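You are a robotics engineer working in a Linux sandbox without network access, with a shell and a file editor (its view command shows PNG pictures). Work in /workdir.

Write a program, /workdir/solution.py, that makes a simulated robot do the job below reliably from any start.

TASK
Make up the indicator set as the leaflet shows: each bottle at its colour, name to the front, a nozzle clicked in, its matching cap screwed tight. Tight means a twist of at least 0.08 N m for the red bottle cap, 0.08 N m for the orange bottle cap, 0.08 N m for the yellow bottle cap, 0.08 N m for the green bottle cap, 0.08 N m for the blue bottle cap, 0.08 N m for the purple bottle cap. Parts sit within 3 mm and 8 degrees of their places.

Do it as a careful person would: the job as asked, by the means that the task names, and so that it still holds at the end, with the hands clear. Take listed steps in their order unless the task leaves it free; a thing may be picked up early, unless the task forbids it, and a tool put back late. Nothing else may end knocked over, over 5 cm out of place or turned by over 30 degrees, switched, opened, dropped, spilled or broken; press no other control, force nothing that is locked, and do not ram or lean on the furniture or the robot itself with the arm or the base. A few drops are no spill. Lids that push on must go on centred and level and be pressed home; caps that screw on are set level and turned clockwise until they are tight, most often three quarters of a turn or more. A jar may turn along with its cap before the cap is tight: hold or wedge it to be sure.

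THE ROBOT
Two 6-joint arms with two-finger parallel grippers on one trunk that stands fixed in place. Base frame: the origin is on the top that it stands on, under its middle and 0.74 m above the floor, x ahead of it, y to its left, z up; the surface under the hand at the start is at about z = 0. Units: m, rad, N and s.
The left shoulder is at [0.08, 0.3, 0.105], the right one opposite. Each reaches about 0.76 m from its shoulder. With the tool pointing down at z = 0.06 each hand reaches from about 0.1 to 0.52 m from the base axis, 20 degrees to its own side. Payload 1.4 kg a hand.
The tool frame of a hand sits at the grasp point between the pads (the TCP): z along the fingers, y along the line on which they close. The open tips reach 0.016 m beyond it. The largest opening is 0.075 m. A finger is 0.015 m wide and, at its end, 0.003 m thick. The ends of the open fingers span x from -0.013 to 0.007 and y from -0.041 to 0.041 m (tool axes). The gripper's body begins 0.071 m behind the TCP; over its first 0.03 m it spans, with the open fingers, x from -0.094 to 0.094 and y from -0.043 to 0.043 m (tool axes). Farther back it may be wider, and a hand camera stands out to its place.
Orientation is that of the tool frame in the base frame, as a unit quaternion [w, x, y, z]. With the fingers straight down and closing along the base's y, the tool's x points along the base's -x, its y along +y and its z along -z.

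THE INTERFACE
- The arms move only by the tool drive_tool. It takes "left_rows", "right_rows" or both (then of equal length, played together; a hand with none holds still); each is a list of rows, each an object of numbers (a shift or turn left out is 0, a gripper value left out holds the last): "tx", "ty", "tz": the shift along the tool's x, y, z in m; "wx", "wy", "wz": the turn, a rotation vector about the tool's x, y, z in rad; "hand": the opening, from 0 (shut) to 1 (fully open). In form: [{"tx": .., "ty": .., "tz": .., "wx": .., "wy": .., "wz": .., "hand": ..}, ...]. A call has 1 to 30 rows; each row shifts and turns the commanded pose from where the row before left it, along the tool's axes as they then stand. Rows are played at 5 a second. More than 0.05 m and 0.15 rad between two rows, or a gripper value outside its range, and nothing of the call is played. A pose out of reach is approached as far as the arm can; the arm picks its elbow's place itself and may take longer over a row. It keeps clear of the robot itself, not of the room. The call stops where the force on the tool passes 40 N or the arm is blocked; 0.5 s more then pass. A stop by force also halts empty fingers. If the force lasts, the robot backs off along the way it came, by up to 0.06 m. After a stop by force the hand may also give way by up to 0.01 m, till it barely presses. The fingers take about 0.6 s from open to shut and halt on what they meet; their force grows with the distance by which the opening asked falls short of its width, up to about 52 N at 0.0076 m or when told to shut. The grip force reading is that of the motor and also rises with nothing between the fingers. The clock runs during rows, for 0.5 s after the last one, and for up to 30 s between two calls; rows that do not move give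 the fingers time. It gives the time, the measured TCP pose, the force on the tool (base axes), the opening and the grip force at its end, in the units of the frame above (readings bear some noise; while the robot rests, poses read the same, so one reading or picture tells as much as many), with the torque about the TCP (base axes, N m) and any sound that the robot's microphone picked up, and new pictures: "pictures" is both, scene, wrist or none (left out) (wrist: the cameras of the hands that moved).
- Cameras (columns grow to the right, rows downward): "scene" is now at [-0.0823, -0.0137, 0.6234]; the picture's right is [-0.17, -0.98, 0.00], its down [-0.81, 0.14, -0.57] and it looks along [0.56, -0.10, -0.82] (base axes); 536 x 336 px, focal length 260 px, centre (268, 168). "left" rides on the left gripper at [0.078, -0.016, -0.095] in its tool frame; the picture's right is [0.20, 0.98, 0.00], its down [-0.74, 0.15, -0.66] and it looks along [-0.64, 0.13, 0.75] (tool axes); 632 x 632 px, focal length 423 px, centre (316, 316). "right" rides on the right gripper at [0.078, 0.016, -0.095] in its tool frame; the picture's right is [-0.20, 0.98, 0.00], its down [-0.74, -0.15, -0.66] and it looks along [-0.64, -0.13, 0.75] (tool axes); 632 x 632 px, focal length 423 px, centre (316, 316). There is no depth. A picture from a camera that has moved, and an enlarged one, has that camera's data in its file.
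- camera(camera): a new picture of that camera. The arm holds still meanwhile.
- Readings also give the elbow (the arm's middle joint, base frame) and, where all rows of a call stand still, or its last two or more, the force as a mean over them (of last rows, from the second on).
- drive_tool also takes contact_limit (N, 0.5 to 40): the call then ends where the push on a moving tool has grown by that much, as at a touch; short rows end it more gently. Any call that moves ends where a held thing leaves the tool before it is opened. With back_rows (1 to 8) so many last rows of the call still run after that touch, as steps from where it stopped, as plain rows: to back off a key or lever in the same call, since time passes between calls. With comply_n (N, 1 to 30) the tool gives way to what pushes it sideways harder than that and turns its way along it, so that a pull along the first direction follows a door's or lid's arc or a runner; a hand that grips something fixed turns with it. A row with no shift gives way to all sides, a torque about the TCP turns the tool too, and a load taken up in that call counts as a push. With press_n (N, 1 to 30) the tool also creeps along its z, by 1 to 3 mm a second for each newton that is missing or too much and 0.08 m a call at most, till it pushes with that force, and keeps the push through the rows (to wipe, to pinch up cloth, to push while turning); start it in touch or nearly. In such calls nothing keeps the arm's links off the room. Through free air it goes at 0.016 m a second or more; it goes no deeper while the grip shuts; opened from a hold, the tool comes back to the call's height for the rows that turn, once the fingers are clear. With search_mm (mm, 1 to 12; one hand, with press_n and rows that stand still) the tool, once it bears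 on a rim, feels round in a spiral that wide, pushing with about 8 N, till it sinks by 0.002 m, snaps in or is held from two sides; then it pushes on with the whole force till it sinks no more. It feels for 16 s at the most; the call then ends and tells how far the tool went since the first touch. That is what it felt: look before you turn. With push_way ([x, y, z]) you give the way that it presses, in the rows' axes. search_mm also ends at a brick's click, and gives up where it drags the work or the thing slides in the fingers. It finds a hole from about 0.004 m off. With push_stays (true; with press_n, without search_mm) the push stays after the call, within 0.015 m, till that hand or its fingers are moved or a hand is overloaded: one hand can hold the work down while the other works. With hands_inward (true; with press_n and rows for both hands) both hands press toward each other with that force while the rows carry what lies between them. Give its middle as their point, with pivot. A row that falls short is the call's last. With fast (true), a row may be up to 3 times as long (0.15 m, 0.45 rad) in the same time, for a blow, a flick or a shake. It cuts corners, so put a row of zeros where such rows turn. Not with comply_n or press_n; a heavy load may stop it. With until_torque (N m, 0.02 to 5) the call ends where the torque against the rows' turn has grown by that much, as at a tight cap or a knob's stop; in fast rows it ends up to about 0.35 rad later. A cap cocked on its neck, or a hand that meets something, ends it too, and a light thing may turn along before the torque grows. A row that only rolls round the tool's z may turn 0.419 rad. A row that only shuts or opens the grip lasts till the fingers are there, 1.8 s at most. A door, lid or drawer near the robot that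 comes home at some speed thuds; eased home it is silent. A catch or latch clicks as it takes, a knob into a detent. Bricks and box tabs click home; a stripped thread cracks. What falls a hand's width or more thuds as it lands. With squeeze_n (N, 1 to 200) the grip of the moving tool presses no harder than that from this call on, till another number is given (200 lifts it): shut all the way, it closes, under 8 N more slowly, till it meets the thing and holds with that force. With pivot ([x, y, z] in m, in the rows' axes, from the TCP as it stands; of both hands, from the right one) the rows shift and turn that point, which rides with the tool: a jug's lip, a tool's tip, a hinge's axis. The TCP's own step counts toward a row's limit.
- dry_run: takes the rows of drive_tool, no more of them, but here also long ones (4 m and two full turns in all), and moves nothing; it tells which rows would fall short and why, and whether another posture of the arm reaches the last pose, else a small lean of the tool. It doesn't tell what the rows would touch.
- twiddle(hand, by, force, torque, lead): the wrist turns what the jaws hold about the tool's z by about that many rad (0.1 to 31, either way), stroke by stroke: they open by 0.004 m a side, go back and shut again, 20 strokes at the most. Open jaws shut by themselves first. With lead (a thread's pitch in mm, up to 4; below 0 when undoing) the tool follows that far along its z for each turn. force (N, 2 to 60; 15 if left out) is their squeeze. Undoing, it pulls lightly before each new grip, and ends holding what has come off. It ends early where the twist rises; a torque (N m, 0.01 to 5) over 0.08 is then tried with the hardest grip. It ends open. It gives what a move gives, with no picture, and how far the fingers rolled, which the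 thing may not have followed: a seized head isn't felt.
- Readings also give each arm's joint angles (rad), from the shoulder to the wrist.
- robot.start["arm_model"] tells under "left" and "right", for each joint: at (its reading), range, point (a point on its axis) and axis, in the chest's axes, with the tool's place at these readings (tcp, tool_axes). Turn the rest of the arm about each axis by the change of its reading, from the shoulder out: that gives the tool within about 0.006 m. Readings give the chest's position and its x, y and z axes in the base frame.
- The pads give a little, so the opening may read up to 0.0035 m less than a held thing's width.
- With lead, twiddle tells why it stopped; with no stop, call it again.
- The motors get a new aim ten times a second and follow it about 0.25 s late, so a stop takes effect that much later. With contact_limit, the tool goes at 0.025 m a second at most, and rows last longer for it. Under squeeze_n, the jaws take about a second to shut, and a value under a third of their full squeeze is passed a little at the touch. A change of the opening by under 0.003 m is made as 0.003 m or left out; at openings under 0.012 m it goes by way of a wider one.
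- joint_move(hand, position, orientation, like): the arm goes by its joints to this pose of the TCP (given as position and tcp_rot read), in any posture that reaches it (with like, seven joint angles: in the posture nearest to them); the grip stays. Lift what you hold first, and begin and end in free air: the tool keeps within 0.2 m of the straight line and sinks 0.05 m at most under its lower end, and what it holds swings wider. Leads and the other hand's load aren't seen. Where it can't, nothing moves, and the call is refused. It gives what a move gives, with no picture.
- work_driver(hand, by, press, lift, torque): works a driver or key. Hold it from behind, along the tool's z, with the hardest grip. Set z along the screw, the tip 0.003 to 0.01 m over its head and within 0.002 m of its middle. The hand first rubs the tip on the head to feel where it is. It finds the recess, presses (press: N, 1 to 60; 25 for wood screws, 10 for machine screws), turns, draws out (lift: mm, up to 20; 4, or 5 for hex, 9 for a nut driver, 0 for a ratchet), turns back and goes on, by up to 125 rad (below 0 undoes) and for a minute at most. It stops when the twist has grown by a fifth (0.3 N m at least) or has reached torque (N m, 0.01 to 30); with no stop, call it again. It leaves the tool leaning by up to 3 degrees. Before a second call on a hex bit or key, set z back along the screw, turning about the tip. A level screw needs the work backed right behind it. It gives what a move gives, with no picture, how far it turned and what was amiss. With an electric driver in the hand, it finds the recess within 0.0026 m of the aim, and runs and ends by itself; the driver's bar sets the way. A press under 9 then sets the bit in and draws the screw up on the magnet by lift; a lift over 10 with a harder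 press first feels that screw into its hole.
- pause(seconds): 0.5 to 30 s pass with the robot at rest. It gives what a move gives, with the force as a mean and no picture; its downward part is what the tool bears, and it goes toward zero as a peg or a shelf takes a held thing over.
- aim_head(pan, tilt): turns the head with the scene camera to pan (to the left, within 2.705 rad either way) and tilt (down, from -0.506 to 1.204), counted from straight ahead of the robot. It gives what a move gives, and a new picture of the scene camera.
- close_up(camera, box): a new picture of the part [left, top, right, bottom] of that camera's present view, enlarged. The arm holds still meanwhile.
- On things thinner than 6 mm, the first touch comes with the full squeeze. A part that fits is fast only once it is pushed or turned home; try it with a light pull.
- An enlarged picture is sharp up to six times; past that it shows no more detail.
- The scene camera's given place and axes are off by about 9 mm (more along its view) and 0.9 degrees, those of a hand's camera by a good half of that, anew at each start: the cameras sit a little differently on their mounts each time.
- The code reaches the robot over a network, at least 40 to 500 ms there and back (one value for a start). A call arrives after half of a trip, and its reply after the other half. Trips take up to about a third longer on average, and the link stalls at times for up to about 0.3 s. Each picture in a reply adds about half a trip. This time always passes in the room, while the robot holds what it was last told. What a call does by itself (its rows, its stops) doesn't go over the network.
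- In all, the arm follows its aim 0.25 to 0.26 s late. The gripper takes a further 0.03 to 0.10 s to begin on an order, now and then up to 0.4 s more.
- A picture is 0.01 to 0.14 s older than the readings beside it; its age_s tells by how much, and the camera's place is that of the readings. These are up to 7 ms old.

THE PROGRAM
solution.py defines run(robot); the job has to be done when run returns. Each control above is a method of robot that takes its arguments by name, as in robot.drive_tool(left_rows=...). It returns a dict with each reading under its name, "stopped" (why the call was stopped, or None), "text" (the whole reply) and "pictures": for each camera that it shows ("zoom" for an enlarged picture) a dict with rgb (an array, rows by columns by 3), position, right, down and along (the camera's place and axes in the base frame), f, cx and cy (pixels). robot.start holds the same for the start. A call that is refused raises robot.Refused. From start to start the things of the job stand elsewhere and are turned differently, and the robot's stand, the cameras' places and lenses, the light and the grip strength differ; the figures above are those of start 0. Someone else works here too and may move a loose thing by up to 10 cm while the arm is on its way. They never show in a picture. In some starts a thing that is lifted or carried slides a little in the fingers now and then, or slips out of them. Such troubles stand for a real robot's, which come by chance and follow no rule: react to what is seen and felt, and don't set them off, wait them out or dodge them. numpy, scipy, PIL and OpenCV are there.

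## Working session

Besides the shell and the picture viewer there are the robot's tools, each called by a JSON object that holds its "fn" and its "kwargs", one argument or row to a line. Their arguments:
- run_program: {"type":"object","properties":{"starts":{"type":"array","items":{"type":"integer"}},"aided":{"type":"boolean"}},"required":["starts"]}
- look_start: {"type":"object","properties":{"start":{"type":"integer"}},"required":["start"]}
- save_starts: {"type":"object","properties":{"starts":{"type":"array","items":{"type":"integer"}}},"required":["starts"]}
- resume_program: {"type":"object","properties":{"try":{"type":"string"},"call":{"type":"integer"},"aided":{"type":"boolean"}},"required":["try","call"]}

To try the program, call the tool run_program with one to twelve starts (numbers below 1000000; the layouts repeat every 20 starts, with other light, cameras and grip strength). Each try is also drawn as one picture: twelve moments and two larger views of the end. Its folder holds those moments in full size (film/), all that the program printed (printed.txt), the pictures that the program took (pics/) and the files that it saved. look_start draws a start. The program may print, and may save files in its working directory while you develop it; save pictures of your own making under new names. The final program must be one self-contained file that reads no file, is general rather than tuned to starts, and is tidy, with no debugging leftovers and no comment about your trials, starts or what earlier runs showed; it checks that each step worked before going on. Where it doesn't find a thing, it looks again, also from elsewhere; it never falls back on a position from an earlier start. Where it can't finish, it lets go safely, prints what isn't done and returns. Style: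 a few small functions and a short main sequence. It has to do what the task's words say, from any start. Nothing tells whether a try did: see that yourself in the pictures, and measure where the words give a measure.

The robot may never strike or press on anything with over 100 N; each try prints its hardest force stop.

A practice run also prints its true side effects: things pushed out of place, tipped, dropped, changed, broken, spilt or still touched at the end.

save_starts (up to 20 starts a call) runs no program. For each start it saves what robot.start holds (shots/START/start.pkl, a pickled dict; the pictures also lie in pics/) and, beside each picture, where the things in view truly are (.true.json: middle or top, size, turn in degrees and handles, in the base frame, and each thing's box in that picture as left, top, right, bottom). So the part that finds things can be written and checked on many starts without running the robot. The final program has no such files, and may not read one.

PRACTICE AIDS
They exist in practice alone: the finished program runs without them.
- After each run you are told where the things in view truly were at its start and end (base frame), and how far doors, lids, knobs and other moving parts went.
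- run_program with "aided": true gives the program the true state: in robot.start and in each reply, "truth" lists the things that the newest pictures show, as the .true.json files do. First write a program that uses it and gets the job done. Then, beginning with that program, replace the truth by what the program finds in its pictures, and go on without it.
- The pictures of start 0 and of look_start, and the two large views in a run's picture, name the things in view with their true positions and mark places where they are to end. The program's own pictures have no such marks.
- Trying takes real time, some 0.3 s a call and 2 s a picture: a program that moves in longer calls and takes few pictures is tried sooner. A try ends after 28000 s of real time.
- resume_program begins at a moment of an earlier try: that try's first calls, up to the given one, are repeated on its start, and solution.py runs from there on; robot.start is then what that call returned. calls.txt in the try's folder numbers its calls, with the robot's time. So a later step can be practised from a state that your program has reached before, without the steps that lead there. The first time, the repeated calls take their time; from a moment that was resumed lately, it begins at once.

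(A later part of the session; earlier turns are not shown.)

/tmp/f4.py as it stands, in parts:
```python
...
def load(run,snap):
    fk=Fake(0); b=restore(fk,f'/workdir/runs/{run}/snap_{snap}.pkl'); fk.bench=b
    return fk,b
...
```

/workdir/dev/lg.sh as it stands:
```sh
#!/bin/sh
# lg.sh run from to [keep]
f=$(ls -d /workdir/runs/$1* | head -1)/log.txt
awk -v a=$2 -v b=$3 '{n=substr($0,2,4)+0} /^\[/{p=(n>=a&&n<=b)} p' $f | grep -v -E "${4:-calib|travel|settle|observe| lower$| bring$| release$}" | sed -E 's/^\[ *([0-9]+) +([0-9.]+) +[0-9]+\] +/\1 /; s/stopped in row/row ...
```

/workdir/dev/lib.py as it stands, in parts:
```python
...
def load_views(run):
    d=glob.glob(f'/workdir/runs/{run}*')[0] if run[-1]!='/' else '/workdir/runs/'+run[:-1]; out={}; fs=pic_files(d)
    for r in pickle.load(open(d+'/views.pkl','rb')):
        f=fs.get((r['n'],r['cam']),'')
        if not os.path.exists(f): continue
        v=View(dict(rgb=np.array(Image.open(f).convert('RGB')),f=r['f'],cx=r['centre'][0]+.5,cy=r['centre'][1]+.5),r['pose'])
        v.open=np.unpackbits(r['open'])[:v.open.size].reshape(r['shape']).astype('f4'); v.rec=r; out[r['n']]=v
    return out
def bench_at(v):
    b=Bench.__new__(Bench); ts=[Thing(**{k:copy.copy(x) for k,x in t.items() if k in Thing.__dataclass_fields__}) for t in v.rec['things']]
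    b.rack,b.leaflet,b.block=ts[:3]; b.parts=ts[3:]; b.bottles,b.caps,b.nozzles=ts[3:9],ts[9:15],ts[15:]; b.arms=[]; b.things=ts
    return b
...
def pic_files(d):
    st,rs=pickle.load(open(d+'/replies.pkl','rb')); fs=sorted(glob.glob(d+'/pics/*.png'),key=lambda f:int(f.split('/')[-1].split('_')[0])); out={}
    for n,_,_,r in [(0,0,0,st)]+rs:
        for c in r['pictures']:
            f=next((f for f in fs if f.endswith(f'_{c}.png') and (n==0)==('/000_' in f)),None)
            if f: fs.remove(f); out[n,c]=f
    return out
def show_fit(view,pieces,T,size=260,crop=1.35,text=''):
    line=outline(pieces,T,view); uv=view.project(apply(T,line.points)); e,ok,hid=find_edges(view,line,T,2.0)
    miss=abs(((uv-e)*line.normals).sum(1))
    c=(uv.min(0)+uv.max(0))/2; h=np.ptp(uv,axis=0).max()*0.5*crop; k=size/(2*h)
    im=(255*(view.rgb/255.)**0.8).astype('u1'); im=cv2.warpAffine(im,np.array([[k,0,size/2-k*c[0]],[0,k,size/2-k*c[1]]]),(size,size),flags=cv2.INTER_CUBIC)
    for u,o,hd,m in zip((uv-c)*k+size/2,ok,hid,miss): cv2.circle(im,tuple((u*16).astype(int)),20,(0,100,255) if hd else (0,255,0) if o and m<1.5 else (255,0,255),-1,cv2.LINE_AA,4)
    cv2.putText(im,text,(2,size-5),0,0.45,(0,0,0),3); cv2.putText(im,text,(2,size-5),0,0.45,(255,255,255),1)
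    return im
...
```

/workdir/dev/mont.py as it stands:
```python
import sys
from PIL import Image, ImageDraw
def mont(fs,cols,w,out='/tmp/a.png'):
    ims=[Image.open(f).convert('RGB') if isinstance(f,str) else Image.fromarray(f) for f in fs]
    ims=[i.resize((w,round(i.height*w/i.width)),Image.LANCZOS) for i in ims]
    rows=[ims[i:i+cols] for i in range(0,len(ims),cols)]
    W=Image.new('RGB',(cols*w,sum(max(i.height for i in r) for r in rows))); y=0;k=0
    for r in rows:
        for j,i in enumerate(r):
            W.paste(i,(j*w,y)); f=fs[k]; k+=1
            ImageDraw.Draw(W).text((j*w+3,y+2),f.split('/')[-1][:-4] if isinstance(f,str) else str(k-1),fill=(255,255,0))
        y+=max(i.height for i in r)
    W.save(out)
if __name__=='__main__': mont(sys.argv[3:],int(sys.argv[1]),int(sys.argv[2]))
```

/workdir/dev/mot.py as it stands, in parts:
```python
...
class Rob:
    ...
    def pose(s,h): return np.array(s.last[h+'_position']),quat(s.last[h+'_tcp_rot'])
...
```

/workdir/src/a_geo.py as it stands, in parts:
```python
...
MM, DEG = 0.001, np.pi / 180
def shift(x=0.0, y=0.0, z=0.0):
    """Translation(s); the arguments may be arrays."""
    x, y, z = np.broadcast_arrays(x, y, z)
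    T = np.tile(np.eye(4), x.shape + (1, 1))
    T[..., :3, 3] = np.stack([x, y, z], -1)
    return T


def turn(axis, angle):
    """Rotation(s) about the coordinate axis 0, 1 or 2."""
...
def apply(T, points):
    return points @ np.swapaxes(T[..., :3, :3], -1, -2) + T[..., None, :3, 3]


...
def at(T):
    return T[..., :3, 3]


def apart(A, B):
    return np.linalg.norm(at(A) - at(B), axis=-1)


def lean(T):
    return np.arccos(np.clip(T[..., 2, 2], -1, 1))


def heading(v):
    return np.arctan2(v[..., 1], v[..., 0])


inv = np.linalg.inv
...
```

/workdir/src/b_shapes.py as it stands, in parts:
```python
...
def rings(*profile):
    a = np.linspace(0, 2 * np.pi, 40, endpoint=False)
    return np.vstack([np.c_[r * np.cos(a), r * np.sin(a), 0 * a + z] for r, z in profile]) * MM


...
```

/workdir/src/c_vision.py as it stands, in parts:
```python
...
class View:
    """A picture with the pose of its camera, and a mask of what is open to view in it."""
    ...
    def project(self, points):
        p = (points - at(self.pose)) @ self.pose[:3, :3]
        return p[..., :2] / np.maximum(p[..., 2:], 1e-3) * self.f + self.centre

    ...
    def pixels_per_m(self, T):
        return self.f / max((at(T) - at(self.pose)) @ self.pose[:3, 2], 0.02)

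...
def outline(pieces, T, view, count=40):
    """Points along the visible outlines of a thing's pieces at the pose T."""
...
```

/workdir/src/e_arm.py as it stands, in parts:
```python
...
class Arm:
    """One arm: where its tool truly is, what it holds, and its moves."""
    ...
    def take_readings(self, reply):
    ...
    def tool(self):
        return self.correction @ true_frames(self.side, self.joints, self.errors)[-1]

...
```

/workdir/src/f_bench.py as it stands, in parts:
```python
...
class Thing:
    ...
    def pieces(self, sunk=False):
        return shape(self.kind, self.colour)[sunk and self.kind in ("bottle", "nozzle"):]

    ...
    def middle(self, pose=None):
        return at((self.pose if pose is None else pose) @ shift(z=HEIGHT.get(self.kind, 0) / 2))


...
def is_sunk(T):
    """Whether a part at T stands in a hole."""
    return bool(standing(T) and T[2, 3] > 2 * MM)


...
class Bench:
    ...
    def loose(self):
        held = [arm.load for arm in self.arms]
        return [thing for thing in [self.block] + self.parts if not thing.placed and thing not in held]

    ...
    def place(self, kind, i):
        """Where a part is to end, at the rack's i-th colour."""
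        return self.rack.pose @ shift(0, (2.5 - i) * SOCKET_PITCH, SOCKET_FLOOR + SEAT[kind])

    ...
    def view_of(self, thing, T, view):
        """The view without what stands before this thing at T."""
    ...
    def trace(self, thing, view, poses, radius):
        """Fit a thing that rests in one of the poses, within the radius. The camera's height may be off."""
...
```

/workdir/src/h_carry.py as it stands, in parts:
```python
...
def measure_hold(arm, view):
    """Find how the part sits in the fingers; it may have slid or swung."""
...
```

```bash
cd /workdir && W=250 sh dev/lg.sh 029_start68 205 260 'travel| lower$| bring$| release$'
```

```text
205 right {'cl': 5} tool (292.8,-202.3,74.8 h-179 l179.1) w31.6 F [-0.7, -0.1, 0.8] g 21.2 
206 settle 1 [1.0 -0.8 1.1 | 0.2 -0.1 -0.3] -> [0.1 -0.4 0.5 | -0.0 -0.1 0.1]
207 right {'cl': 5} tool (291.6,-201.1,51.9 h-179 l179.1) w31.6 F [-0.3, -0.8, 0.5] g 21.0 stop: row 10 TOUCH {}
210 calib right 13 jump [0.4 -0.9 0.0 | -0.1 -0.0 -0.3] resid [0.2 -0.4 -0.0 | -0.1 -0.0 -0.3] sd [0.49 0.48 0.5  0.3  0.33 0.11]
210 rise purple bottle 1.0 [-0.0 0.1 1.0 | -0.0 0.0 0.2] score 0.83 shown 1.00
210 SNAP rack_bottle5
210 check_bottles
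212 rise red bottle 5.7 [-0.1 0.3 5.7 | -2.4 -0.6 0.1] score 0.84 shown 1.00
212 rise orange bottle 5.2 [-0.1 0.2 5.2 | -1.6 -0.5 0.1] score 0.94 shown 1.00
212 rise yellow bottle 3.5 [-0.1 0.0 3.5 | -0.7 0.5 -0.7] score 0.91 shown 1.00
212 rise green bottle 3.3 [-0.1 -0.2 3.3 | 0.9 0.1 0.4] score 0.75 shown 1.00
212 rise blue bottle 5.5 [-0.2 -0.2 5.5 | 1.4 -0.2 0.2] score 0.58 shown 1.00
212 rise purple bottle inf [-0.1 0.0 3.2 | -0.4 0.4 -0.3] score 0.30 shown 1.00
212 fit_nozzle 0
212 set_in nozzle
212 plan nozzle (346.7,51.5,8.0 h-0 l0.0) [0. 0. 0. 0.] left cost 1.44 (344.8,52.7,33.6 h150 l170.0) spot None cpu 0.0
212 pick nozzle
214 observe cpu 1.2 nozzle 3.8; nozzle 0.9; nozzle 2.6 LOST []
215 settle 1 [1.9 5.6 0.5 | -0.1 0.2 0.1] -> [0.4 0.9 0.4 | -0.2 0.0 -0.1]
216 left {'cl': 8} tool (344.4,48.2,36.1 h150 l169.7) w31.3 F [1.4, 0.0, -0.6] g 0.1 
222 settle 6 [1.8 -1.4 2.5 | -0.2 -0.2 -0.2] -> [0.8 -0.8 0.7 | -0.2 -0.3 0.1]
223 left {'squeeze_n': 35} tool (342.1,49.8,34.1 h150 l170.0) w13.5 F [0.8, 0.2, 1.3] g 35.8 
226 calib left 17 jump [0.6 0.1 -0.2 | 0.1 -0.1 0.1] resid [0.5 0.1 -0.1 | 0.0 -0.1 0.1] sd [0.68 0.58 0.72 0.24 0.31 0.09]
226 hold [ 0.7  0.3  0.8  0.3 -0.4 -0.1] foot [-0.3 0.3 -0.9 | -0.4 -0.2 0.0] score 0.91 shown 0.58
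226 feel_in 4
227 settle 1 [3.8 0.4 0.0 | -1.0 -0.8 0.2] -> [-2.0 1.9 0.1 | -0.0 -0.3 0.2]
228 left {'cl': 5} tool (289.8,88.3,116.7 h151 l170.3) w13.5 F [0.1, -0.1, 1.2] g 36.0 
229 settle 1 [0.3 -1.0 3.7 | -0.3 0.0 0.2] -> [0.3 -0.1 -0.0 | 0.1 0.1 0.1]
230 left {'cl': 5} tool (289.2,88.8,107.3 h151 l170.6) w13.5 F [0.0, 0.4, 0.0] g 36.3 stop: row 5 TOUCH {}
231 left {'search_mm': 4, 'press_n': 25} tool (289.3,88.0,106.5 h150 l169.6) w13.5 F [-0.4, 0.1, 8.2] g 35.9 stop:  {'went': [0.0003, -0.0001, 0.0]}
232 left {'press_n': 25} tool (290.0,87.5,104.6 h150 l167.0) w13.5 F [-2.0, 3.2, 24.8] g 36.1 
235 calib left 18 jump [0.3 0.0 0.0 | -0.0 -0.0 0.2] resid [0.2 0.0 0.0 | -0.0 -0.0 0.1] sd [0.64 0.62 0.75 0.27 0.31 0.09]
235 hold [-0.1 -0.1 -0.2 -0.1  1.1  0. ] foot [-0.3 0.3 0.2 | 0.8 0.7 0.0] score 0.86 shown 0.58
235 feel_in 7
236 settle 1 [2.5 1.4 0.0 | 1.2 0.6 1.1] -> [0.2 -0.1 3.5 | 0.1 0.1 0.1]
237 left {'cl': 5} tool (289.5,90.2,113.5 h136 l169.7) w13.5 F [0.5, 1.1, -0.8] g 35.7 
237 settle 0 [-0.3 0.2 0.8 | 0.3 0.1 -0.1] -> [-0.3 0.2 0.8 | 0.3 0.1 -0.1]
238 left {'cl': 5} tool (288.5,90.6,106.4 h135 l169.2) w13.5 F [-1.6, -0.5, 0.2] g 36.5 stop: row 6 TOUCH {}
239 left {'search_mm': 7, 'press_n': 25} tool (287.1,85.4,106.6 h135 l167.4) w13.5 F [1.4, 0.5, 8.2] g 35.7 stop:  {'went': [-0.0015, -0.0033, 0.0005]}
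240 left {'press_n': 25} tool (287.2,85.6,104.7 h135 l164.9) w13.5 F [-1.0, 3.7, 23.6] g 35.5 
243 calib left 19 jump [-0.1 -0.2 0.0 | -0.0 -0.0 -0.0] resid [-0.1 -0.2 0.0 | -0.0 -0.0 -0.0] sd [0.65 0.56 0.69 0.24 0.31 0.09]
243 hold [-0.2 -0.  -0.5 -0.1  1.1  0. ] foot [-0.3 0.2 0.4 | 0.6 0.9 -0.0] score 0.86 shown 0.58
243 feel_in 7
244 settle 1 [-0.3 -1.4 0.0 | 0.4 1.8 -0.7] -> [1.6 0.1 2.9 | -0.1 -0.1 0.4]
245 left {'cl': 5} tool (289.2,90.7,115.2 h151 l168.4) w13.5 F [0.4, -0.6, 0.7] g 36.2 
248 settle 3 [-0.2 1.2 2.9 | -0.1 0.1 0.5] -> [-0.5 -0.6 0.3 | -0.2 -0.2 -0.2]
249 left {'cl': 5} tool (289.7,88.3,105.9 h150 l167.9) w13.5 F [-0.5, 0.5, 0.0] g 36.4 stop: row 6 TOUCH {}
250 left {'search_mm': 7, 'press_n': 25} tool (288.6,90.1,105.2 h151 l164.1) w13.5 F [-0.2, -1.6, 8.3] g 35.6 stop:  {'went': [-0.0009, 0.0017, -0.0001]}
251 left {'press_n': 25} tool (293.8,86.8,98.2 h151 l160.1) w13.5 F [-1.4, 2.5, 22.0] g 36.0 
252 left {} tool (294.7,87.6,83.9 h151 l160.6) w29.7 F [0.2, 0.1, 1.4] g 0.0 stop: row 1 the force on the tool passed its limit at 40  {'stops so far': '1, the hardest at 40 N'}
253 press_home nozzle
253 take_hold nozzle
255 calib left 20 jump [0.2 -0.3 0.1 | -0.0 -0.0 0.0] resid [0.2 -0.2 0.1 | -0.0 -0.0 0.0] sd [0.7  0.6  0.72 0.24 0.31 0.09]
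255 settle 0 [0.9 1.0 3.9 | -0.2 -0.5 -0.0] -> [0.9 1.0 3.9 | -0.2 -0.5 -0.0]
256 left {'cl': 8} tool (291.2,89.3,104.4 h151 l169.9) w29.7 F [1.4, -1.6, 1.3] g 0.0 stop:  {'stops so far': '1, the hardest at 40 N'}
257 settle 1 [1.5 -0.3 1.8 | -0.1 -0.0 0.1] -> [-0.3 -0.7 -0.6 | 0.0 0.1 -0.1]
258 left {'squeeze_n': 35} tool (289.1,88.2,100.9 h151 l170.1) w0.0 F [0.3, -0.4, -0.4] g 20.6 stop:  {'stops so far': '1, the hardest at 40 N'}
258 FAIL take_hold the nozzle is not in its place
258 FAIL press_home the nozzle is not in its place
258 FAIL fit_nozzle the nozzle is not in its place
258 recover
260 fit_nozzle 1
```

```bash
cd /workdir && cat dev/hv.py; cat dev/vf.py
```

```text
"hv.py RUN:n ... : enlarged views of the held part with its measured hold"
import sys; sys.path.insert(0,'/workdir/dev')
from lib import *
ims=[]; cache={}
for a in sys.argv[1:]:
    run,n=a.split(':'); V=cache.setdefault(run,None) or load_views(run+'/'); cache[run]=V; v=V[int(n)]; b=bench_at(v)
    if v.rec['load']:
        t=b.things[v.rec['load']]; arm=Arm(None,v.rec['cam']); arm.correction=np.eye(4); arm.correction=v.rec['tool']@inv(arm.tool); arm.load=t; arm.hold=inv(arm.tool)@t.pose
        ims.append(show_fit(v,shape('nozzle','shaded') if t.kind=='nozzle' else t.pieces(),t.pose,320,2.2,a+' before')); measure_hold(arm,v)
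        ims.append(show_fit(v,shape('nozzle','shaded') if t.kind=='nozzle' else t.pieces(),t.pose,320,2.2,'after'))
    else:
        im=np.ascontiguousarray(draw(v,[(t.pieces(),t.pose) for t in b.things if t.pose is not None and t is not b.leaflet])); cv2.putText(im,a[-9:],(5,620),0,1.1,(255,255,0),2); ims.append(im)
mont(ims,4,320)
import sys; sys.path.insert(0,'/workdir/dev')
from lib import *
V=load_views(sys.argv[1]+'/'); ims=[]
for n in map(int,sys.argv[2:]):
    v=V[n]; b=bench_at(v)
    im=draw(v,[(t.pieces(),t.pose) for t in b.things if t.pose is not None and t is not b.leaflet]); im=np.ascontiguousarray(im); cv2.putText(im,str(n),(5,40),0,1.1,(255,255,0),2); ims.append(im)
mont(ims,3 if len(ims)<7 else 4,430 if len(ims)<7 else 330)
```

```bash
cd /workdir && cat > dev/neck.py <<'E'
"neck.py RUN:n ... : the neck under a held nozzle, with the modelled neck"
import sys; sys.path.insert(0,'/workdir/dev')
from lib import *
ims=[]; cache={}
for a in sys.argv[1:]:
    run,n=a.split(':'); V=cache.get(run) or load_views(run+'/'); cache={run:V}; v=V[int(n)]; b=bench_at(v)
    t=b.things[v.rec['load']]; bo=min((x for x in b.bottles if x.placed),key=lambda x:np.linalg.norm((at(x.pose)-at(t.pose))[:2]))
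    pts=apply(bo.pose,rings((8.8,76),(5.7,76),(8.8,63))); uv=v.project(pts); body=v.project(apply(bo.pose,outline(bo.pieces(True),bo.pose,v).points))
    c=uv[:40].mean(0); k=400/(0.07*v.pixels_per_m(bo.pose@shift(z=.076)))
    im=cv2.warpAffine((255*(v.rgb/255.)**0.7).astype('u1'),np.array([[k,0,200-k*c[0]],[0,k,200-k*c[1]]]),(400,400),flags=cv2.INTER_CUBIC)
    for q in (np.vstack([uv[:80:2],body])-c)*k+200: cv2.circle(im,tuple((q*16).astype(int)),16,(0,255,255),-1,cv2.LINE_AA,4)
    cv2.putText(im,a[-9:],(5,390),0,0.7,(255,255,0),2); ims.append(im)
mont(ims,3,400)
E
python3 dev/neck.py 029_start68:226 029_start68:235 029_start68:243 029_start63:272 029_start63:347 029_start63:$(grep -E " hold " runs/029_start63/log.txt | sed -E 's/^\[ *([0-9]+).*/\1/' | awk '$1>300' | head -1)
```

```text
(no output)
```

View /tmp/a.png

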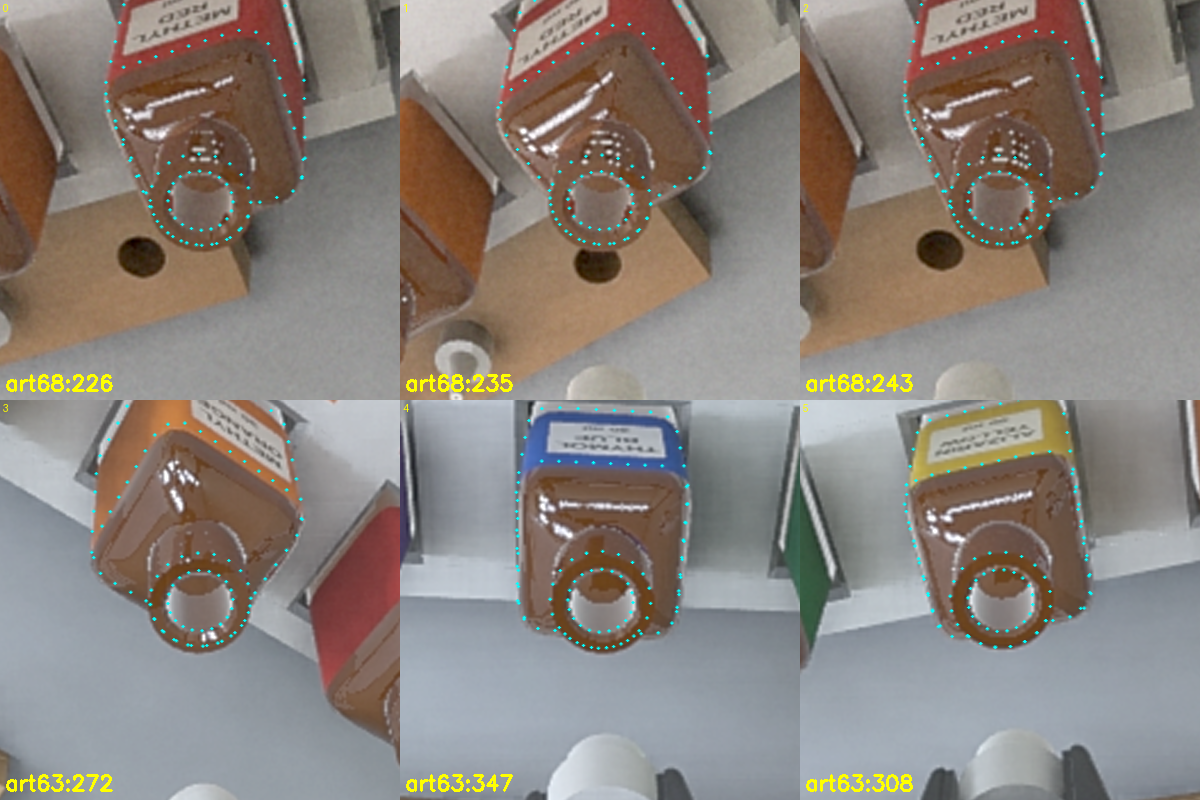

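```bash
cd /workdir && cat > dev/t_ins.py <<'E'
"t_ins.py RUN...: believed nozzle foot at touch and after the search, in the tool's level axes"
import sys; sys.path.insert(0,'/workdir/dev')
from lib import *
rows=[]
for run in sys.argv[1:]:
    d='/workdir/runs/'+run; st,rs=pickle.load(open(d+'/replies.pkl','rb')); R={r[0]:r for r in rs}
    recs={r['n']:r for r in pickle.load(open(d+'/views.pkl','rb'))}; fs=pic_files(d)
    snaps=sorted((pickle.load(open(f,'rb')) for f in glob.glob(d+'/snap_*.pkl')),key=lambda s:s['n'])
    for n,c,o,r in rs:
        if o.get('press_n')!=25 or 'search_mm' not in o: continue
        m=max(k for k in recs if k<n); rec=recs[m]
        if not rec['load'] or (m,rec['cam']) not in fs: continue
        v=View(dict(rgb=np.array(Image.open(fs[m,rec['cam']]).convert('RGB')),f=rec['f'],cx=rec['centre'][0]+.5,cy=rec['centre'][1]+.5),rec['pose'])
        v.open=np.unpackbits(rec['open'])[:v.open.size].reshape(rec['shape']).astype('f4'); v.rec=rec; b=bench_at(v)
        side=rec['cam']; s=min(snaps,key=lambda s:abs(s['n']-n)); arm=Arm(b,side); arm.errors=s['arms'][side=='right']['errors']
        for k in range(max(m-12,1),m+1):
            if k in R and side+'_position' in R[k][3]: arm.take_readings(R[k][3])
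        arm.correction=rec['tool']@inv(arm.tool); t=b.things[rec['load']]; arm.load=t; arm.hold=inv(arm.tool)@t.pose; h0=arm.hold
        if lean(arm.hold)>145*DEG: measure_hold(arm,v)
        goal=min((b.place('nozzle',i) for i in range(6)),key=lambda G:apart(G,t.pose)); F=shift(*at(goal))@turn(2,heading(arm.tool[:3,1])-np.pi/2)@turn(2,np.pi)
        out=[]
        for k in range(m+1,n+1):
            arm.take_readings(R[k][3]); out.append(at(inv(F)@t.pose)*1e3)
        f=np.array(r[side+'_ft_force'])@F[:3,:3]; snap='snap' in str(r.get('heard'))
        slant=np.arcsin((arm.tool[:3,2]@F[:3,0]))/DEG
        hd=(at(arm.hold)-at(h0))*1e3
        print(run[4:],n,side[0],o['search_mm'],'OK ' if snap else 'BAD','touch',out[-2].round(1),'end',out[-1].round(1),'F',f.round(0),'slant %.0f'%slant,'hold',(at(arm.hold)*1e3).round(1),'h %.0f'%(heading(F[:3,0])/DEG),flush=True)
        rows.append((run,n,side,snap,out[-2],out[-1],f,slant,arm.hold))
pickle.dump(rows,open('/tmp/ins.pkl','wb'))
E
python3 dev/t_ins.py $(cd runs; ls -d 025_* 026_* 029_*) > /tmp/ins.txt; cat /tmp/ins.txt | cut -c1-170
```

```text
start22 239 l 4 OK  touch [-0.  -0.2  6.9] end [ 0.9 -0.1  0.5] F [ 0. -0.  1.] slant -1 hold [-0.4 -0.  24.8] h 150
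start22 257 l 4 OK  touch [0.9 0.2 6.7] end [2.6 0.3 0.6] F [-0.  1.  3.] slant 2 hold [ 0.   0.2 25.1] h -165
start22 280 r 4 OK  touch [-0.4  0.5  7.2] end [-0.1  0.7  0.3] F [0. 0. 2.] slant -11 hold [ 3.7 -0.1 25.8] h -150
start22 297 r 4 OK  touch [ 0.9 -0.1  6.3] end [2.  0.5 0.5] F [-0. -1.  2.] slant -1 hold [-0.5 -0.  25.7] h -165
start22 315 r 4 OK  touch [-1.2  0.2  6.8] end [0.2 0.6 0.8] F [ 0.  0. -0.] slant -0 hold [-0.  -0.2 25.3] h 180
start30 252 l 4 OK  touch [0.5 0.2 9. ] end [2.9 0.5 2.2] F [-0. -1.  2.] slant -0 hold [ 0.7  0.  26.6] h 180
start30 314 r 4 BAD touch [2.7 0.8 8.9] end [ 2.3 -0.2  8. ] F [1. 1. 8.] slant -0 hold [-0.2 -0.  24.5] h -150
start30 322 r 7 OK  touch [0.1 0.8 7.6] end [ 1.6 -0.1  1.8] F [-1. -1.  1.] slant 0 hold [-0.4 -0.2 24.1] h -164
start30 339 r 4 BAD touch [ 0.9 -0.8  8.6] end [ 0.8 -1.8  7.9] F [ 1. -0.  8.] slant 2 hold [-0.6 -0.2 24.7] h -150
start30 351 r 7 OK  touch [-0.1 -0.5  7.2] end [0.3 0.1 1. ] F [-1.  1.  2.] slant 0 hold [-0.5 -0.3 24.6] h -165
start30 366 r 4 OK  touch [-0.7  0.6  7.3] end [-0.2  0.3  1. ] F [-1. -0.  1.] slant 0 hold [ 0.2 -0.1 24.6] h -164
start30 407 r 4 OK  touch [-0.2  0.1  8.6] end [-0.3  0.2  1.4] F [-0.  0.  2.] slant -11 hold [ 1.5 -0.1 24.3] h -135
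start30 817 r 4 OK  touch [0.1 0.1 7.8] end [0.3 0.1 1.4] F [ 0. -1.  2.] slant -11 hold [ 2.1 -0.1 25.3] h -165
start36 266 l 4 OK  touch [-0.5  0.7  6.7] end [1.3 1.1 0.4] F [-2. -1.  2.] slant 1 hold [-1.5  0.1 25.2] h 166
start36 287 r 4 BAD touch [1.  1.8 8.7] end [2.6 1.  7.7] F [0. 1. 8.] slant 3 hold [-1.1 -0.1 25.4] h 180
start36 300 r 7 OK  touch [0.5 1.  7.4] end [1.1 0.8 1. ] F [-1.  0.  2.] slant 2 hold [-1.2 -0.1 25.4] h 166
start36 319 r 4 OK  touch [0.1 0.3 7.1] end [ 1.5 -0.2  1.2] F [-1.  1.  2.] slant -1 hold [ 0.1  0.  25. ] h -150
start36 340 r 4 OK  touch [-1.3 -0.   6.4] end [0.  0.3 0.7] F [ 1. -0.  2.] slant -1 hold [-0.4 -0.1 25.4] h -150
start36 361 r 4 OK  touch [0.9 0.4 8.2] end [-1.9 -0.3  0. ] F [ 0. -0.  5.] slant -12 hold [ 2.7  0.1 26.1] h -150
start36 382 r 4 OK  touch [1.1 0.1 6.4] end [ 0.5  0.2 -0.2] F [ 1. -1. 12.] slant -10 hold [ 3.7  0.  26.1] h -164
start39 228 r 4 OK  touch [-0.2 -0.2  7.5] end [0.1 0.1 0.4] F [-1.  0.  1.] slant -1 hold [-0.5 -0.1 25.5] h -179
start39 245 r 4 OK  touch [-0.1  0.2  7.2] end [ 1.4 -0.2  0.8] F [-1.  0.  2.] slant 1 hold [-0.7 -0.1 25.5] h -179
start39 262 r 4 OK  touch [-0.2 -0.4  6.8] end [ 0.9 -0.6  0.5] F [-1.  1.  2.] slant 1 hold [ 0.5 -0.1 25.5] h 165
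start39 281 l 4 BAD touch [ 1.5 -0.4  9. ] end [1.1 1.6 7.8] F [ 1. -0.  9.] slant 1 hold [-0.7 -0.  25.1] h 151
start39 288 l 7 OK  touch [-1.   0.   7.3] end [0.9 0.1 1.2] F [-2. -0.  2.] slant -0 hold [-0.7 -0.  25.1] h 165
start42 223 l 4 OK  touch [-0.5 -0.2  6.8] end [0.6 0.4 0.7] F [0. 0. 1.] slant -0 hold [-0.1  0.2 24.7] h 136
start42 239 l 4 OK  touch [0.6 0.1 7.4] end [2.1 1.  0.7] F [-1.  0.  2.] slant 1 hold [-0.4  0.2 25. ] h -164
start42 306 r 4 OK  touch [-0.3 -0.2  6.9] end [0.  0.  0.4] F [1. 0. 2.] slant -12 hold [ 2.7 -0.1 25.9] h -149
start42 327 r 4 OK  touch [-1.1 -0.1  7.5] end [-0.1 -0.6  0.9] F [0. 1. 1.] slant -10 hold [ 2.4 -0.2 25.6] h -150
start42 346 r 4 OK  touch [-0.4  0.4  6.5] end [0.4 0.1 0.3] F [0. 0. 0.] slant -0 hold [-1.  -0.2 25.7] h -164
start42 395 r 4 OK  touch [-0.   0.3  8.4] end [1.1 0.9 1.2] F [ 0. -0.  2.] slant -11 hold [ 2.9 -0.1 26.5] h -135
start44 242 l 4 OK  touch [-0.7 -0.2  6.9] end [0.6 1.4 0.3] F [-0.  1.  1.] slant -12 hold [ 2.1  0.  26.2] h 136
start44 293 l 4 OK  touch [-0.6  0.5  7.4] end [-0.3  0.8  1.3] F [-0.  0.  2.] slant -12 hold [ 2.1 -0.1 27.3] h 136
start44 367 r 4 OK  touch [ 0.3 -0.7  8.2] end [2.6 0.5 1.9] F [-1.  1.  1.] slant 3 hold [ 0.4 -0.  26.4] h 166
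start44 389 r 4 OK  touch [-0.6 -0.2  8.6] end [-0.7 -0.3  0.9] F [-1. -1.  2.] slant -11 hold [ 3.2 -0.  25.3] h -134
start44 407 r 4 OK  touch [-0.8  0.1  7.5] end [1.2 0.3 0.9] F [-0. -0. -1.] slant -1 hold [ 0.2 -0.1 25. ] h -150
start44 426 r 4 OK  touch [-1.6  0.8  6.8] end [0.8 1.1 0.7] F [ 0. -0.  1.] slant -1 hold [-0.2 -0.2 25.3] h -164
start50 340 l 4 OK  touch [0.4 0.4 8.1] end [0.6 0.1 1.2] F [-1. -0.  2.] slant -11 hold [ 2.3  0.  26.6] h 121
start50 356 r 4 OK  touch [ 0.9 -0.1  8.2] end [0.3 0.5 1.2] F [-0.  0.  1.] slant -1 hold [ 0.  -0.2 24.4] h -149
start50 371 r 4 BAD touch [ 1.  -0.   8.1] end [ 0.8 -1.3  7.5] F [-0.  0.  8.] slant 1 hold [ 0.  -0.1 24.7] h -149
start50 378 r 7 OK  touch [-0.1 -0.2  7. ] end [0.5 0.7 1. ] F [-0.  0.  0.] slant -1 hold [ 0.1 -0.2 24.4] h -149
start50 396 r 4 OK  touch [-0.8 -0.8  6.8] end [ 0.1 -0.2  1. ] F [-1.  0.  1.] slant -0 hold [-0.4 -0.2 24.8] h -163
start50 453 l 4 OK  touch [0.6 0.1 6.5] end [1.8 0.3 0.6] F [0. 1. 2.] slant 0 hold [-0.3  0.2 25.3] h -179
start50 485 r 4 OK  touch [ 0.2 -0.4  7.9] end [0.5 0.2 0.8] F [0. 0. 2.] slant -11 hold [ 2.4 -0.1 25.9] h -164
start59 275 l 4 OK  touch [0.3 0.8 8. ] end [1.3 0.1 1.5] F [ 0. -0. -1.] slant 0 hold [ 0.   0.1 27.5] h 149
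start59 294 l 4 OK  touch [0.5 0.2 6.4] end [1.9 0.7 0.6] F [0. 1. 1.] slant 1 hold [ 0.4  0.2 25.2] h 179
start59 339 r 4 OK  touch [-0.6  0.4  6. ] end [ 0.1  0.8 -0.1] F [-1. -1.  2.] slant -2 hold [ 0.6 -0.1 25.9] h -151
start59 355 r 4 OK  touch [-0.6  0.3  7.1] end [0.5 0.7 1. ] F [ 0. -0.  2.] slant -1 hold [ 0.1 -0.1 24.6] h -151
start59 373 r 4 OK  touch [-1.  -0.6  6.8] end [-0.2  0.1  0.5] F [0. 0. 1.] slant -0 hold [-0.  -0.1 25. ] h -151
start59 442 l 4 OK  touch [-0.2 -0.6  7.7] end [ 0.3 -0.3  0.9] F [-1.  1.  1.] slant -11 hold [ 2.8  0.1 27.5] h 120
start60 253 r 4 OK  touch [1.3 0.3 7.8] end [ 3.  -0.1  1.3] F [0. 1. 1.] slant 1 hold [ 0.2 -0.1 25.1] h 165
start60 272 r 4 OK  touch [-1.  -0.   6.7] end [0.5 0.1 1. ] F [-0. -0.  1.] slant -2 hold [ 0.2 -0.1 25.8] h -165
start60 291 r 4 OK  touch [-0.2  0.2  6.7] end [ 1.  -0.   0.7] F [0. 0. 1.] slant -1 hold [-0.9  0.  25.6] h -135
start60 306 r 4 OK  touch [-1.   0.2  6.4] end [-0.2  0.   0.3] F [0. 0. 4.] slant 0 hold [-0.1 -0.1 25.4] h -150
start60 327 r 4 OK  touch [-1.   0.7  6.9] end [0.3 1.1 1. ] F [ 1. -1.  0.] slant -0 hold [ 0.4 -0.1 25.5] h -165
start60 347 r 4 OK  touch [-0.4 -0.1  6.7] end [-0.1 -0.2  0.5] F [-0.  1.  1.] slant 0 hold [-0.1 -0.1 25.5] h 180
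start63 257 l 4 OK  touch [0.6 0.  7.4] end [ 1.5 -0.1  1.3] F [2. 0. 2.] slant -12 hold [ 2.5  0.  25.8] h 135
start63 281 r 4 BAD touch [0.7 0.9 7.7] end [-0.3 -0.2  6.5] F [1. 1. 9.] slant -11 hold [ 1.9 -0.  27.2] h -135
start63 316 r 4 OK  touch [-0.4 -0.4  6.6] end [ 1.  -0.4  0.6] F [-1. -0.  2.] slant 1 hold [-1.2 -0.1 25.7] h -179
start63 336 r 4 OK  touch [-0.8  0.2  6.3] end [ 0.4  0.  -0.2] F [-0.  0.  2.] slant -1 hold [-0.4 -0.1 26.4] h 180
start63 355 r 4 BAD touch [0.6 1.1 7.1] end [-0.2  0.7  6.2] F [ 0.  1. 10.] slant 0 hold [ 0.9 -0.1 26.9] h -165
start63 461 r 4 OK  touch [-0.5 -0.2  7.2] end [0.5 0.6 1.1] F [-1. -0.  0.] slant -1 hold [ 0.4  0.  25.2] h 150
start63 541 r 4 OK  touch [-0.5  0.6  8.8] end [ 1.  -0.3  2. ] F [-0. -1.  0.] slant -0 hold [ 0.4  0.1 26.7] h -135
start65 192 l 4 OK  touch [-0.9  0.4  6.8] end [-0.7  0.5  0.8] F [0. 0. 2.] slant -11 hold [ 1.6 -0.  26.2] h 151
start65 212 l 4 OK  touch [-1.1 -0.5  7.4] end [-1.2 -1.   1.1] F [-1.  0.  2.] slant -12 hold [ 3.1  0.1 25.9] h 136
start65 295 r 4 OK  touch [-0.8 -0.3  5.6] end [ 0.7  0.8 -0.5] F [-0.  0.  2.] slant -1 hold [ 0.2 -0.1 26.7] h -150
start65 314 r 4 OK  touch [-0.3  0.2  9.1] end [1.5 0.3 2. ] F [ 1. -0.  1.] slant -1 hold [-0.3 -0.1 26.1] h -150
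start65 350 r 4 OK  touch [-1.  -0.   7.5] end [-1.   0.5  0.8] F [ 1. -0.  1.] slant -10 hold [ 1.6 -0.1 26.1] h -135
start65 373 l 4 OK  touch [-2.3 -0.3  5.9] end [-2.2  0.5 -0.5] F [-1. -1.  4.] slant -12 hold [ 2.5  0.1 27.1] h 151
start66 236 l 4 OK  touch [-0.4 -0.3  7. ] end [ 0.1 -0.3  0.3] F [ 0. -0.  1.] slant -2 hold [-1.5  0.2 25. ] h 150
start66 256 l 4 OK  touch [0.6 0.2 6.9] end [2.4 0.3 0.8] F [-1.  0.  2.] slant 3 hold [-0.6  0.2 24.7] h -165
start66 298 r 4 OK  touch [-2.   0.1  6.6] end [-0.4 -0.2  0.5] F [-1.  1.  2.] slant -10 hold [ 2.7 -0.3 25.5] h -150
start66 321 r 4 OK  touch [-1.3  0.   7.1] end [-0.8  0.3  1.1] F [-0.  0.  2.] slant -11 hold [ 2.3 -0.2 25.7] h -150
start66 336 r 4 OK  touch [-1.3  0.3  6.7] end [-1.2  0.3 -0.1] F [1. 0. 2.] slant -12 hold [ 3.  -0.1 26.6] h -165
start66 386 r 4 OK  touch [-0.7  0.3  8.6] end [-0.3  0.8  2.1] F [ 0. -1.  2.] slant -11 hold [ 2.2 -0.1 25.9] h -135
start68 231 l 4 BAD touch [-0.1  0.7  7.3] end [-0.9  1.6  6.6] F [0. 0. 8.] slant -10 hold [ 2.2  0.2 27. ] h 151
start68 239 l 7 BAD touch [1.1 0.4 6.7] end [-2.2  4.7  7. ] F [-1. -1.  8.] slant -13 hold [ 2.6  0.1 26.7] h 137
start68 250 l 7 BAD touch [-1.2  1.1  6.7] end [-1.   0.5  6.1] F [-1.  1.  8.] slant -16 hold [ 2.9  0.1 26.2] h 150
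start68 312 l 4 OK  touch [ 0.2 -0.4  7.6] end [ 1.3 -0.3  1.5] F [ 0. -0.  1.] slant -11 hold [ 2.9  0.  26.6] h -179
start68 329 r 4 OK  touch [-0.7 -0.6  7. ] end [ 1.7 -0.5  1.2] F [-0.  1.  1.] slant 0 hold [-0.1 -0.1 24.9] h -179
start68 351 r 4 OK  touch [-0.7 -0.1  6.9] end [0.9 0.4 0.9] F [ 0. -0.  0.] slant -1 hold [-0.5 -0.1 24.8] h -135
start68 366 r 4 OK  touch [-0.5  0.7  7.1] end [0.9 0.9 1. ] F [-1.  0. -0.] slant -1 hold [ 0.1 -0.1 24.9] h -149
start68 382 r 4 OK  touch [-0.3  0.4  7.2] end [0.5 0.1 0.7] F [0. 0. 1.] slant -0 hold [-1.  -0.1 24.9] h -164
start68 436 l 4 OK  touch [ 0.6 -0.2  8.3] end [ 1.3 -0.6  2. ] F [1. 1. 1.] slant -9 hold [ 2.   0.1 26.7] h 106
start71 236 l 4 OK  touch [-1.6  0.2  6.3] end [-2.1 -0.1  0.1] F [1. 0. 2.] slant -13 hold [ 0.2  0.1 26.8] h 150
start71 256 l 4 OK  touch [-0.7 -0.6  7.1] end [-0.2 -0.7  0.7] F [ 0. -1.  1.] slant -11 hold [ 2.4  0.1 26.1] h 135
start71 280 l 4 OK  touch [-0.5  0.1  7.1] end [-0.5  0.   0.9] F [-0. -0.  2.] slant -12 hold [ 2.6  0.  26. ] h 135
start71 298 r 4 OK  touch [-1.4 -0.4  6.5] end [ 0.2 -0.7  0.3] F [-0.  0.  2.] slant -12 hold [ 3.1 -0.1 25.8] h -135
start71 319 r 4 OK  touch [-1.4  0.4  6.6] end [-0.5  0.7 -0.3] F [ 1. -0.  1.] slant -10 hold [ 1.3 -0.2 26.6] h -135
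start71 337 r 4 OK  touch [-1.6  0.4  6.4] end [-1.   0.6  0.5] F [ 0. -1.  1.] slant -11 hold [ 2.7 -0.  26.3] h -149
```

```bash
cd /workdir && W=230 sh dev/lg.sh 029_start65 212 336 'calib|travel|settle| lower$| bring$| release$|feel_in|hold \[|cl.: 5'
```

```text
212 left {'search_mm': 4, 'press_n': 25} tool (278.0,61.7,100.1 h135 l168.1) w13.6 F [0.6, -0.7, 2.2] g 33.2 stop: row 2 it sank and bears again, or is held from two  {'went': [-0.001, 0.0007, -0.0062], 'heard': 'snap'}
214 SNAP fit_nozzle1
214 fit_nozzle 2
214 set_in nozzle
214 block way nozzle (0.0,37.0,0.0 h0 l0.0) (415.9,-30.6,0.0 h1 l0.0)
219 right {'cl': 4} tool (418.1,-119.1,19.0 h-89 l179.6) w59.6 F [1.1, 1.3, 1.6] g 0.0 stop: row 15 TOUCH {}
223 right {'squeeze_n': 15} tool (418.1,-123.1,21.5 h-89 l179.9) w39.8 F [1.9, 0.3, 0.1] g 16.0 
224 right {'cl': 10} tool (419.6,-89.7,23.2 h-89 l179.8) w39.8 F [0.4, 1.0, -0.4] g 15.9 
227 observe cpu 1.0 block 3.4; nozzle 0.6; nozzle 1.7; nozzle 1.4 LOST []
227 plan nozzle (422.9,-193.1,7.5 h148 l90.0) [0. 0. 0. 0.] right cost 8.09 (409.3,-184.5,20.1 h148 l165.0) spot (295.5,-270.0,7.5 h180 l90.0) cpu 1.1
227 pick nozzle
230 observe cpu 0.7 orange cap 3.2; green cap 1.8; purple cap 1.7; nozzle 1.5 LOST []
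231 right {'cl': 4} tool (409.9,-183.7,19.9 h147 l164.7) w31.8 F [-0.2, 0.8, -0.2] g 0.1 stop: row 16 TOUCH {}
235 right {'squeeze_n': 35} tool (408.0,-181.9,17.4 h147 l165.2) w13.8 F [-0.2, 0.1, -0.1] g 32.0 
236 put_down
239 observe cpu 0.8 green cap 1.1; blue cap 1.4 LOST []
240 right {'cl': 5} tool (278.2,-271.0,26.6 h-180 l164.9) w13.8 F [0.5, -0.7, 1.1] g 31.6 
241 right {'cl': 5} tool (278.6,-271.5,19.6 h-180 l165.3) w13.8 F [0.6, -0.5, 0.0] g 31.4 stop: row 5 TOUCH {}
243 plan nozzle (294.8,-271.4,7.5 h180 l90.0) [0. 0. 0. 0.] right cost 5.17 (273.6,-271.4,17.5 h180 l140.0) spot (190.0,-390.0,2.0 h60 l15.0) cpu 0.9
243 pick nozzle
245 observe cpu 0.6 orange cap 2.4; green cap 3.1; blue cap 0.0; purple cap 3.5 LOST []
245 FAIL pick the nozzle is not where it was
245 FAIL set_in the nozzle is not where it was
245 FAIL fit_nozzle the nozzle is not where it was
245 recover
246 fit_nozzle 3
248 observe cpu 1.3 red cap 3.0; orange cap 1.5; yellow cap 1.9; green cap 0.0; blue cap 0.0; purple cap 2.3 LOST []
250 observe cpu 1.4 red cap 0.3; orange cap 0.4; yellow cap 0.1; green cap 0.0; blue cap 0.0; purple cap 0.4 LOST []
252 observe cpu 1.3 red cap 0.0; yellow cap 0.0; blue cap 0.0; purple cap 0.0; nozzle NEW (295.7,-272.4,7.5 h180 l90.0) LOST []
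252 set_in nozzle
252 plan nozzle (295.7,-272.4,7.5 h180 l90.0) [0. 0. 0. 0.] right cost 6.06 (274.6,-272.3,17.5 h180 l140.0) spot (190.0,-390.0,2.0 h60 l15.0) cpu 0.9
252 pick nozzle
254 observe cpu 0.6 orange cap 1.2; green cap 0.7; blue cap 3.7; purple cap 1.9; nozzle 0.7 LOST []
256 right {'cl': 4} tool (275.6,-272.0,18.4 h178 l140.0) w30.0 F [-0.9, 0.7, 0.1] g 0.6 stop: row 14 TOUCH {}
260 right {'squeeze_n': 35} tool (271.2,-270.5,16.9 h178 l140.1) w13.6 F [0.4, 0.3, 0.3] g 33.9 
261 put_down
264 observe cpu 0.7 red cap 0.7; yellow cap 0.6; blue cap 3.9 LOST []
265 right {'cl': 5} tool (188.9,-391.2,36.2 h60 l144.6) w13.6 F [-0.4, -0.6, 0.2] g 33.7 
266 right {'cl': 5} tool (188.7,-391.1,29.8 h59 l144.0) w13.6 F [0.0, 0.3, 0.0] g 33.9 stop: row 5 TOUCH {}
268 plan nozzle (190.4,-387.8,0.0 h60 l0.0) [0. 0. 0. 0.] right cost 0.63 (190.4,-387.8,25.8 h105 l180.0) spot None cpu 0.1
268 pick nozzle
271 observe cpu 0.9 red cap 0.6; blue cap 1.0 LOST []
271 FAIL pick the nozzle is not where it was
271 FAIL set_in the nozzle is not where it was
271 FAIL fit_nozzle the nozzle is not where it was
271 recover
272 fit_nozzle 4
274 observe cpu 1.0 red cap 1.0; yellow cap 0.0; blue cap 0.0; purple cap 0.0; nozzle NEW (189.8,-386.9,-0.0 h-0 l0.0) LOST []
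274 set_in nozzle
274 plan nozzle (417.6,-19.0,8.0 h2 l0.0) [0. 0. 0. 0.] right cost 1.64 (417.6,-19.0,33.8 h107 l180.0) spot None cpu 0.1
274 pick nozzle
276 observe cpu 1.0 block 0.0; nozzle 1.7; nozzle 1.0; nozzle 1.6 LOST []
279 right {'cl': 8} tool (420.3,-19.1,35.0 h106 l179.8) w30.4 F [2.3, 1.6, 1.7] g 0.1 
286 right {'squeeze_n': 35} tool (418.7,-19.1,34.7 h107 l179.9) w13.6 F [0.3, -0.9, 1.2] g 33.3 
292 right {'cl': 5} tool (280.9,-111.5,113.7 h-149 l179.9) w13.6 F [1.4, -0.1, 0.8] g 33.7 
294 right {'cl': 5} tool (280.3,-112.7,105.3 h-149 l179.9) w13.6 F [0.2, -0.3, 0.2] g 33.6 stop: row 6 TOUCH {}
295 right {'search_mm': 4, 'press_n': 25} tool (279.0,-114.7,99.2 h-150 l178.7) w13.6 F [0.2, 0.1, 2.2] g 33.0 stop: row 2 it sank and bears again, or is held from two {'went': [-0.0018, -0.0012, -0.0057], 'heard': 'snap'}
297 SNAP fit_nozzle4
297 fit_nozzle 5
297 set_in nozzle
297 plan nozzle (189.8,-386.9,-0.0 h-0 l0.0) [0. 0. 0. 0.] right cost 0.27 (189.8,-386.9,25.8 h60 l180.0) spot None cpu 0.1
297 pick nozzle
299 observe cpu 1.0 red cap 1.6; nozzle 1.7 LOST []
301 right {'cl': 4} tool (189.4,-387.9,18.0 h60 l179.8) w29.6 F [0.0, 1.4, 0.7] g 0.2 stop: row 17 TOUCH {}
304 right {'squeeze_n': 35} tool (189.9,-387.9,25.9 h60 l180.0) w13.6 F [-1.0, 0.8, 0.0] g 32.5 
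310 right {'cl': 5} tool (280.9,-172.2,115.6 h-149 l178.9) w13.6 F [0.2, -0.4, 0.4] g 32.7 
313 right {'cl': 5} tool (280.4,-171.6,108.1 h-150 l179.4) w13.6 F [0.7, -0.1, 0.6] g 32.9 stop: row 5 TOUCH {}
314 right {'search_mm': 4, 'press_n': 25} tool (278.2,-173.1,101.1 h-150 l178.7) w13.6 F [-0.7, 0.0, 1.4] g 32.7 stop: row 2 it sank and bears again, or is held from two {'went': [-0.0022, -0.0015, -0.0059], 'heard': 'snap'}
316 SNAP fit_nozzle5
316 check_bottles
318 rise yellow bottle 1.8 [-0.0 -0.0 1.8 | -0.0 -0.4 0.1] score 0.84 shown 1.00
318 rise green bottle 2.0 [0.1 0.1 2.0 | -0.6 -0.0 -0.3] score 0.77 shown 1.00
318 fit_nozzle 2
318 set_in nozzle
318 plan nozzle (417.7,26.1,8.0 h1 l0.0) [0. 0. 0. 0.] left cost 1.74 (415.7,27.2,33.6 h151 l170.0) spot None cpu 0.1
318 pick nozzle
320 observe cpu 1.4 block 2.0; nozzle 2.2; nozzle 2.9 LOST []
321 left {'cl': 8} tool (417.6,27.0,37.4 h151 l169.3) w29.6 F [0.0, -0.1, 0.6] g 0.2 
327 left {'squeeze_n': 35} tool (413.7,30.0,34.1 h151 l170.1) w13.6 F [1.2, -0.6, 3.9] g 31.8 
328 left {} tool (410.1,32.1,87.5 h151 l171.6) w0.0 F [-1.5, 0.3, -0.6] g 0.1 stop: row 5 the held thing left the tool; the commanded p {}
328 FAIL pick the nozzle has slipped out of the fingers
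328 FAIL set_in the nozzle has slipped out of the fingers
328 FAIL fit_nozzle the nozzle has slipped out of the fingers
328 recover
330 fit_nozzle 3
332 observe cpu 2.0 block 0.0; purple cap 0.0 LOST []
334 observe cpu 1.6 block 0.0; nozzle NEW (410.4,31.8,8.0 h1 l0.0) LOST []
334 set_in nozzle
334 plan nozzle (419.5,-63.2,8.0 h2 l0.0) [0. 0. 0. 0.] right cost 1.58 (417.6,-64.4,33.6 h-148 l170.0) spot None cpu 0.1
334 pick nozzle
```

```bash
cd /workdir && cat > dev/t_conf.py <<'E'
"t_conf.py RUN:n:index|name ... : the fit that confirm makes"
import sys; sys.path.insert(0,'/workdir/dev')
from lib import *
ims=[]; cache={}
for a in sys.argv[1:]:
    run,n,what=a.split(':'); V=cache.get(run) or load_views(run+'/'); cache={run:V}; v=V[int(n)]; b=bench_at(v)
    t=min((t for t in b.loose() if t.pose is not None and str(t)==what),key=lambda t:np.linalg.norm((t.middle()-at(v.rec['tool']))[:2]))
    f=b.trace(t,v,[t.pose],0.012); print(a,'score %.2f shown %.2f'%(f.score,f.shown),'need %.2f'%(0.7-0.22*f.shown),(t.middle(f.pose)-t.middle())*1e3)
    ims.append(show_fit(b.view_of(t,t.pose,v),t.pieces(is_sunk(t.pose)),f.pose,300,2.5,a[4:]))
mont(ims,4,300)
E
python3 dev/t_conf.py 029_start65:245:nozzle 029_start65:254:nozzle 029_start65:271:nozzle 029_start65:299:nozzle 029_start65:320:nozzle "029_start71:153:blue bottle" "029_start71:160:purple bottle" 029_start66:278:nozzle 029_start63:387:nozzle 029_start63:483:nozzle
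```

```text
029_start65:245:nozzle score 0.47 shown 1.00 need 0.48 [ 2.4909 -0.2144  0.    ]
029_start65:254:nozzle score 0.50 shown 1.00 need 0.48 [0.631  0.1954 0.    ]
029_start65:271:nozzle score 0.45 shown 1.00 need 0.48 [-0.1199 -3.4129  0.    ]
029_start65:299:nozzle score 0.77 shown 1.00 need 0.48 [-0.7588 -1.5524  0.    ]
029_start65:320:nozzle score 0.97 shown 1.00 need 0.48 [-0.8893  2.0491  0.    ]
029_start71:153:blue bottle score 0.48 shown 1.00 need 0.48 [-0.3706  0.6756  0.    ]
029_start71:160:purple bottle score 0.45 shown 1.00 need 0.48 [0.6283 0.8235 0.    ]
029_start66:278:nozzle score 0.04 shown 1.00 need 0.48 [6.7737 0.0065 0.    ]
029_start63:387:nozzle score 0.19 shown 1.00 need 0.48 [  8.0363 -15.8402  -0.    ]
029_start63:483:nozzle score 0.44 shown 1.00 need 0.48 [-0.4875 -0.7077  0.    ]
```

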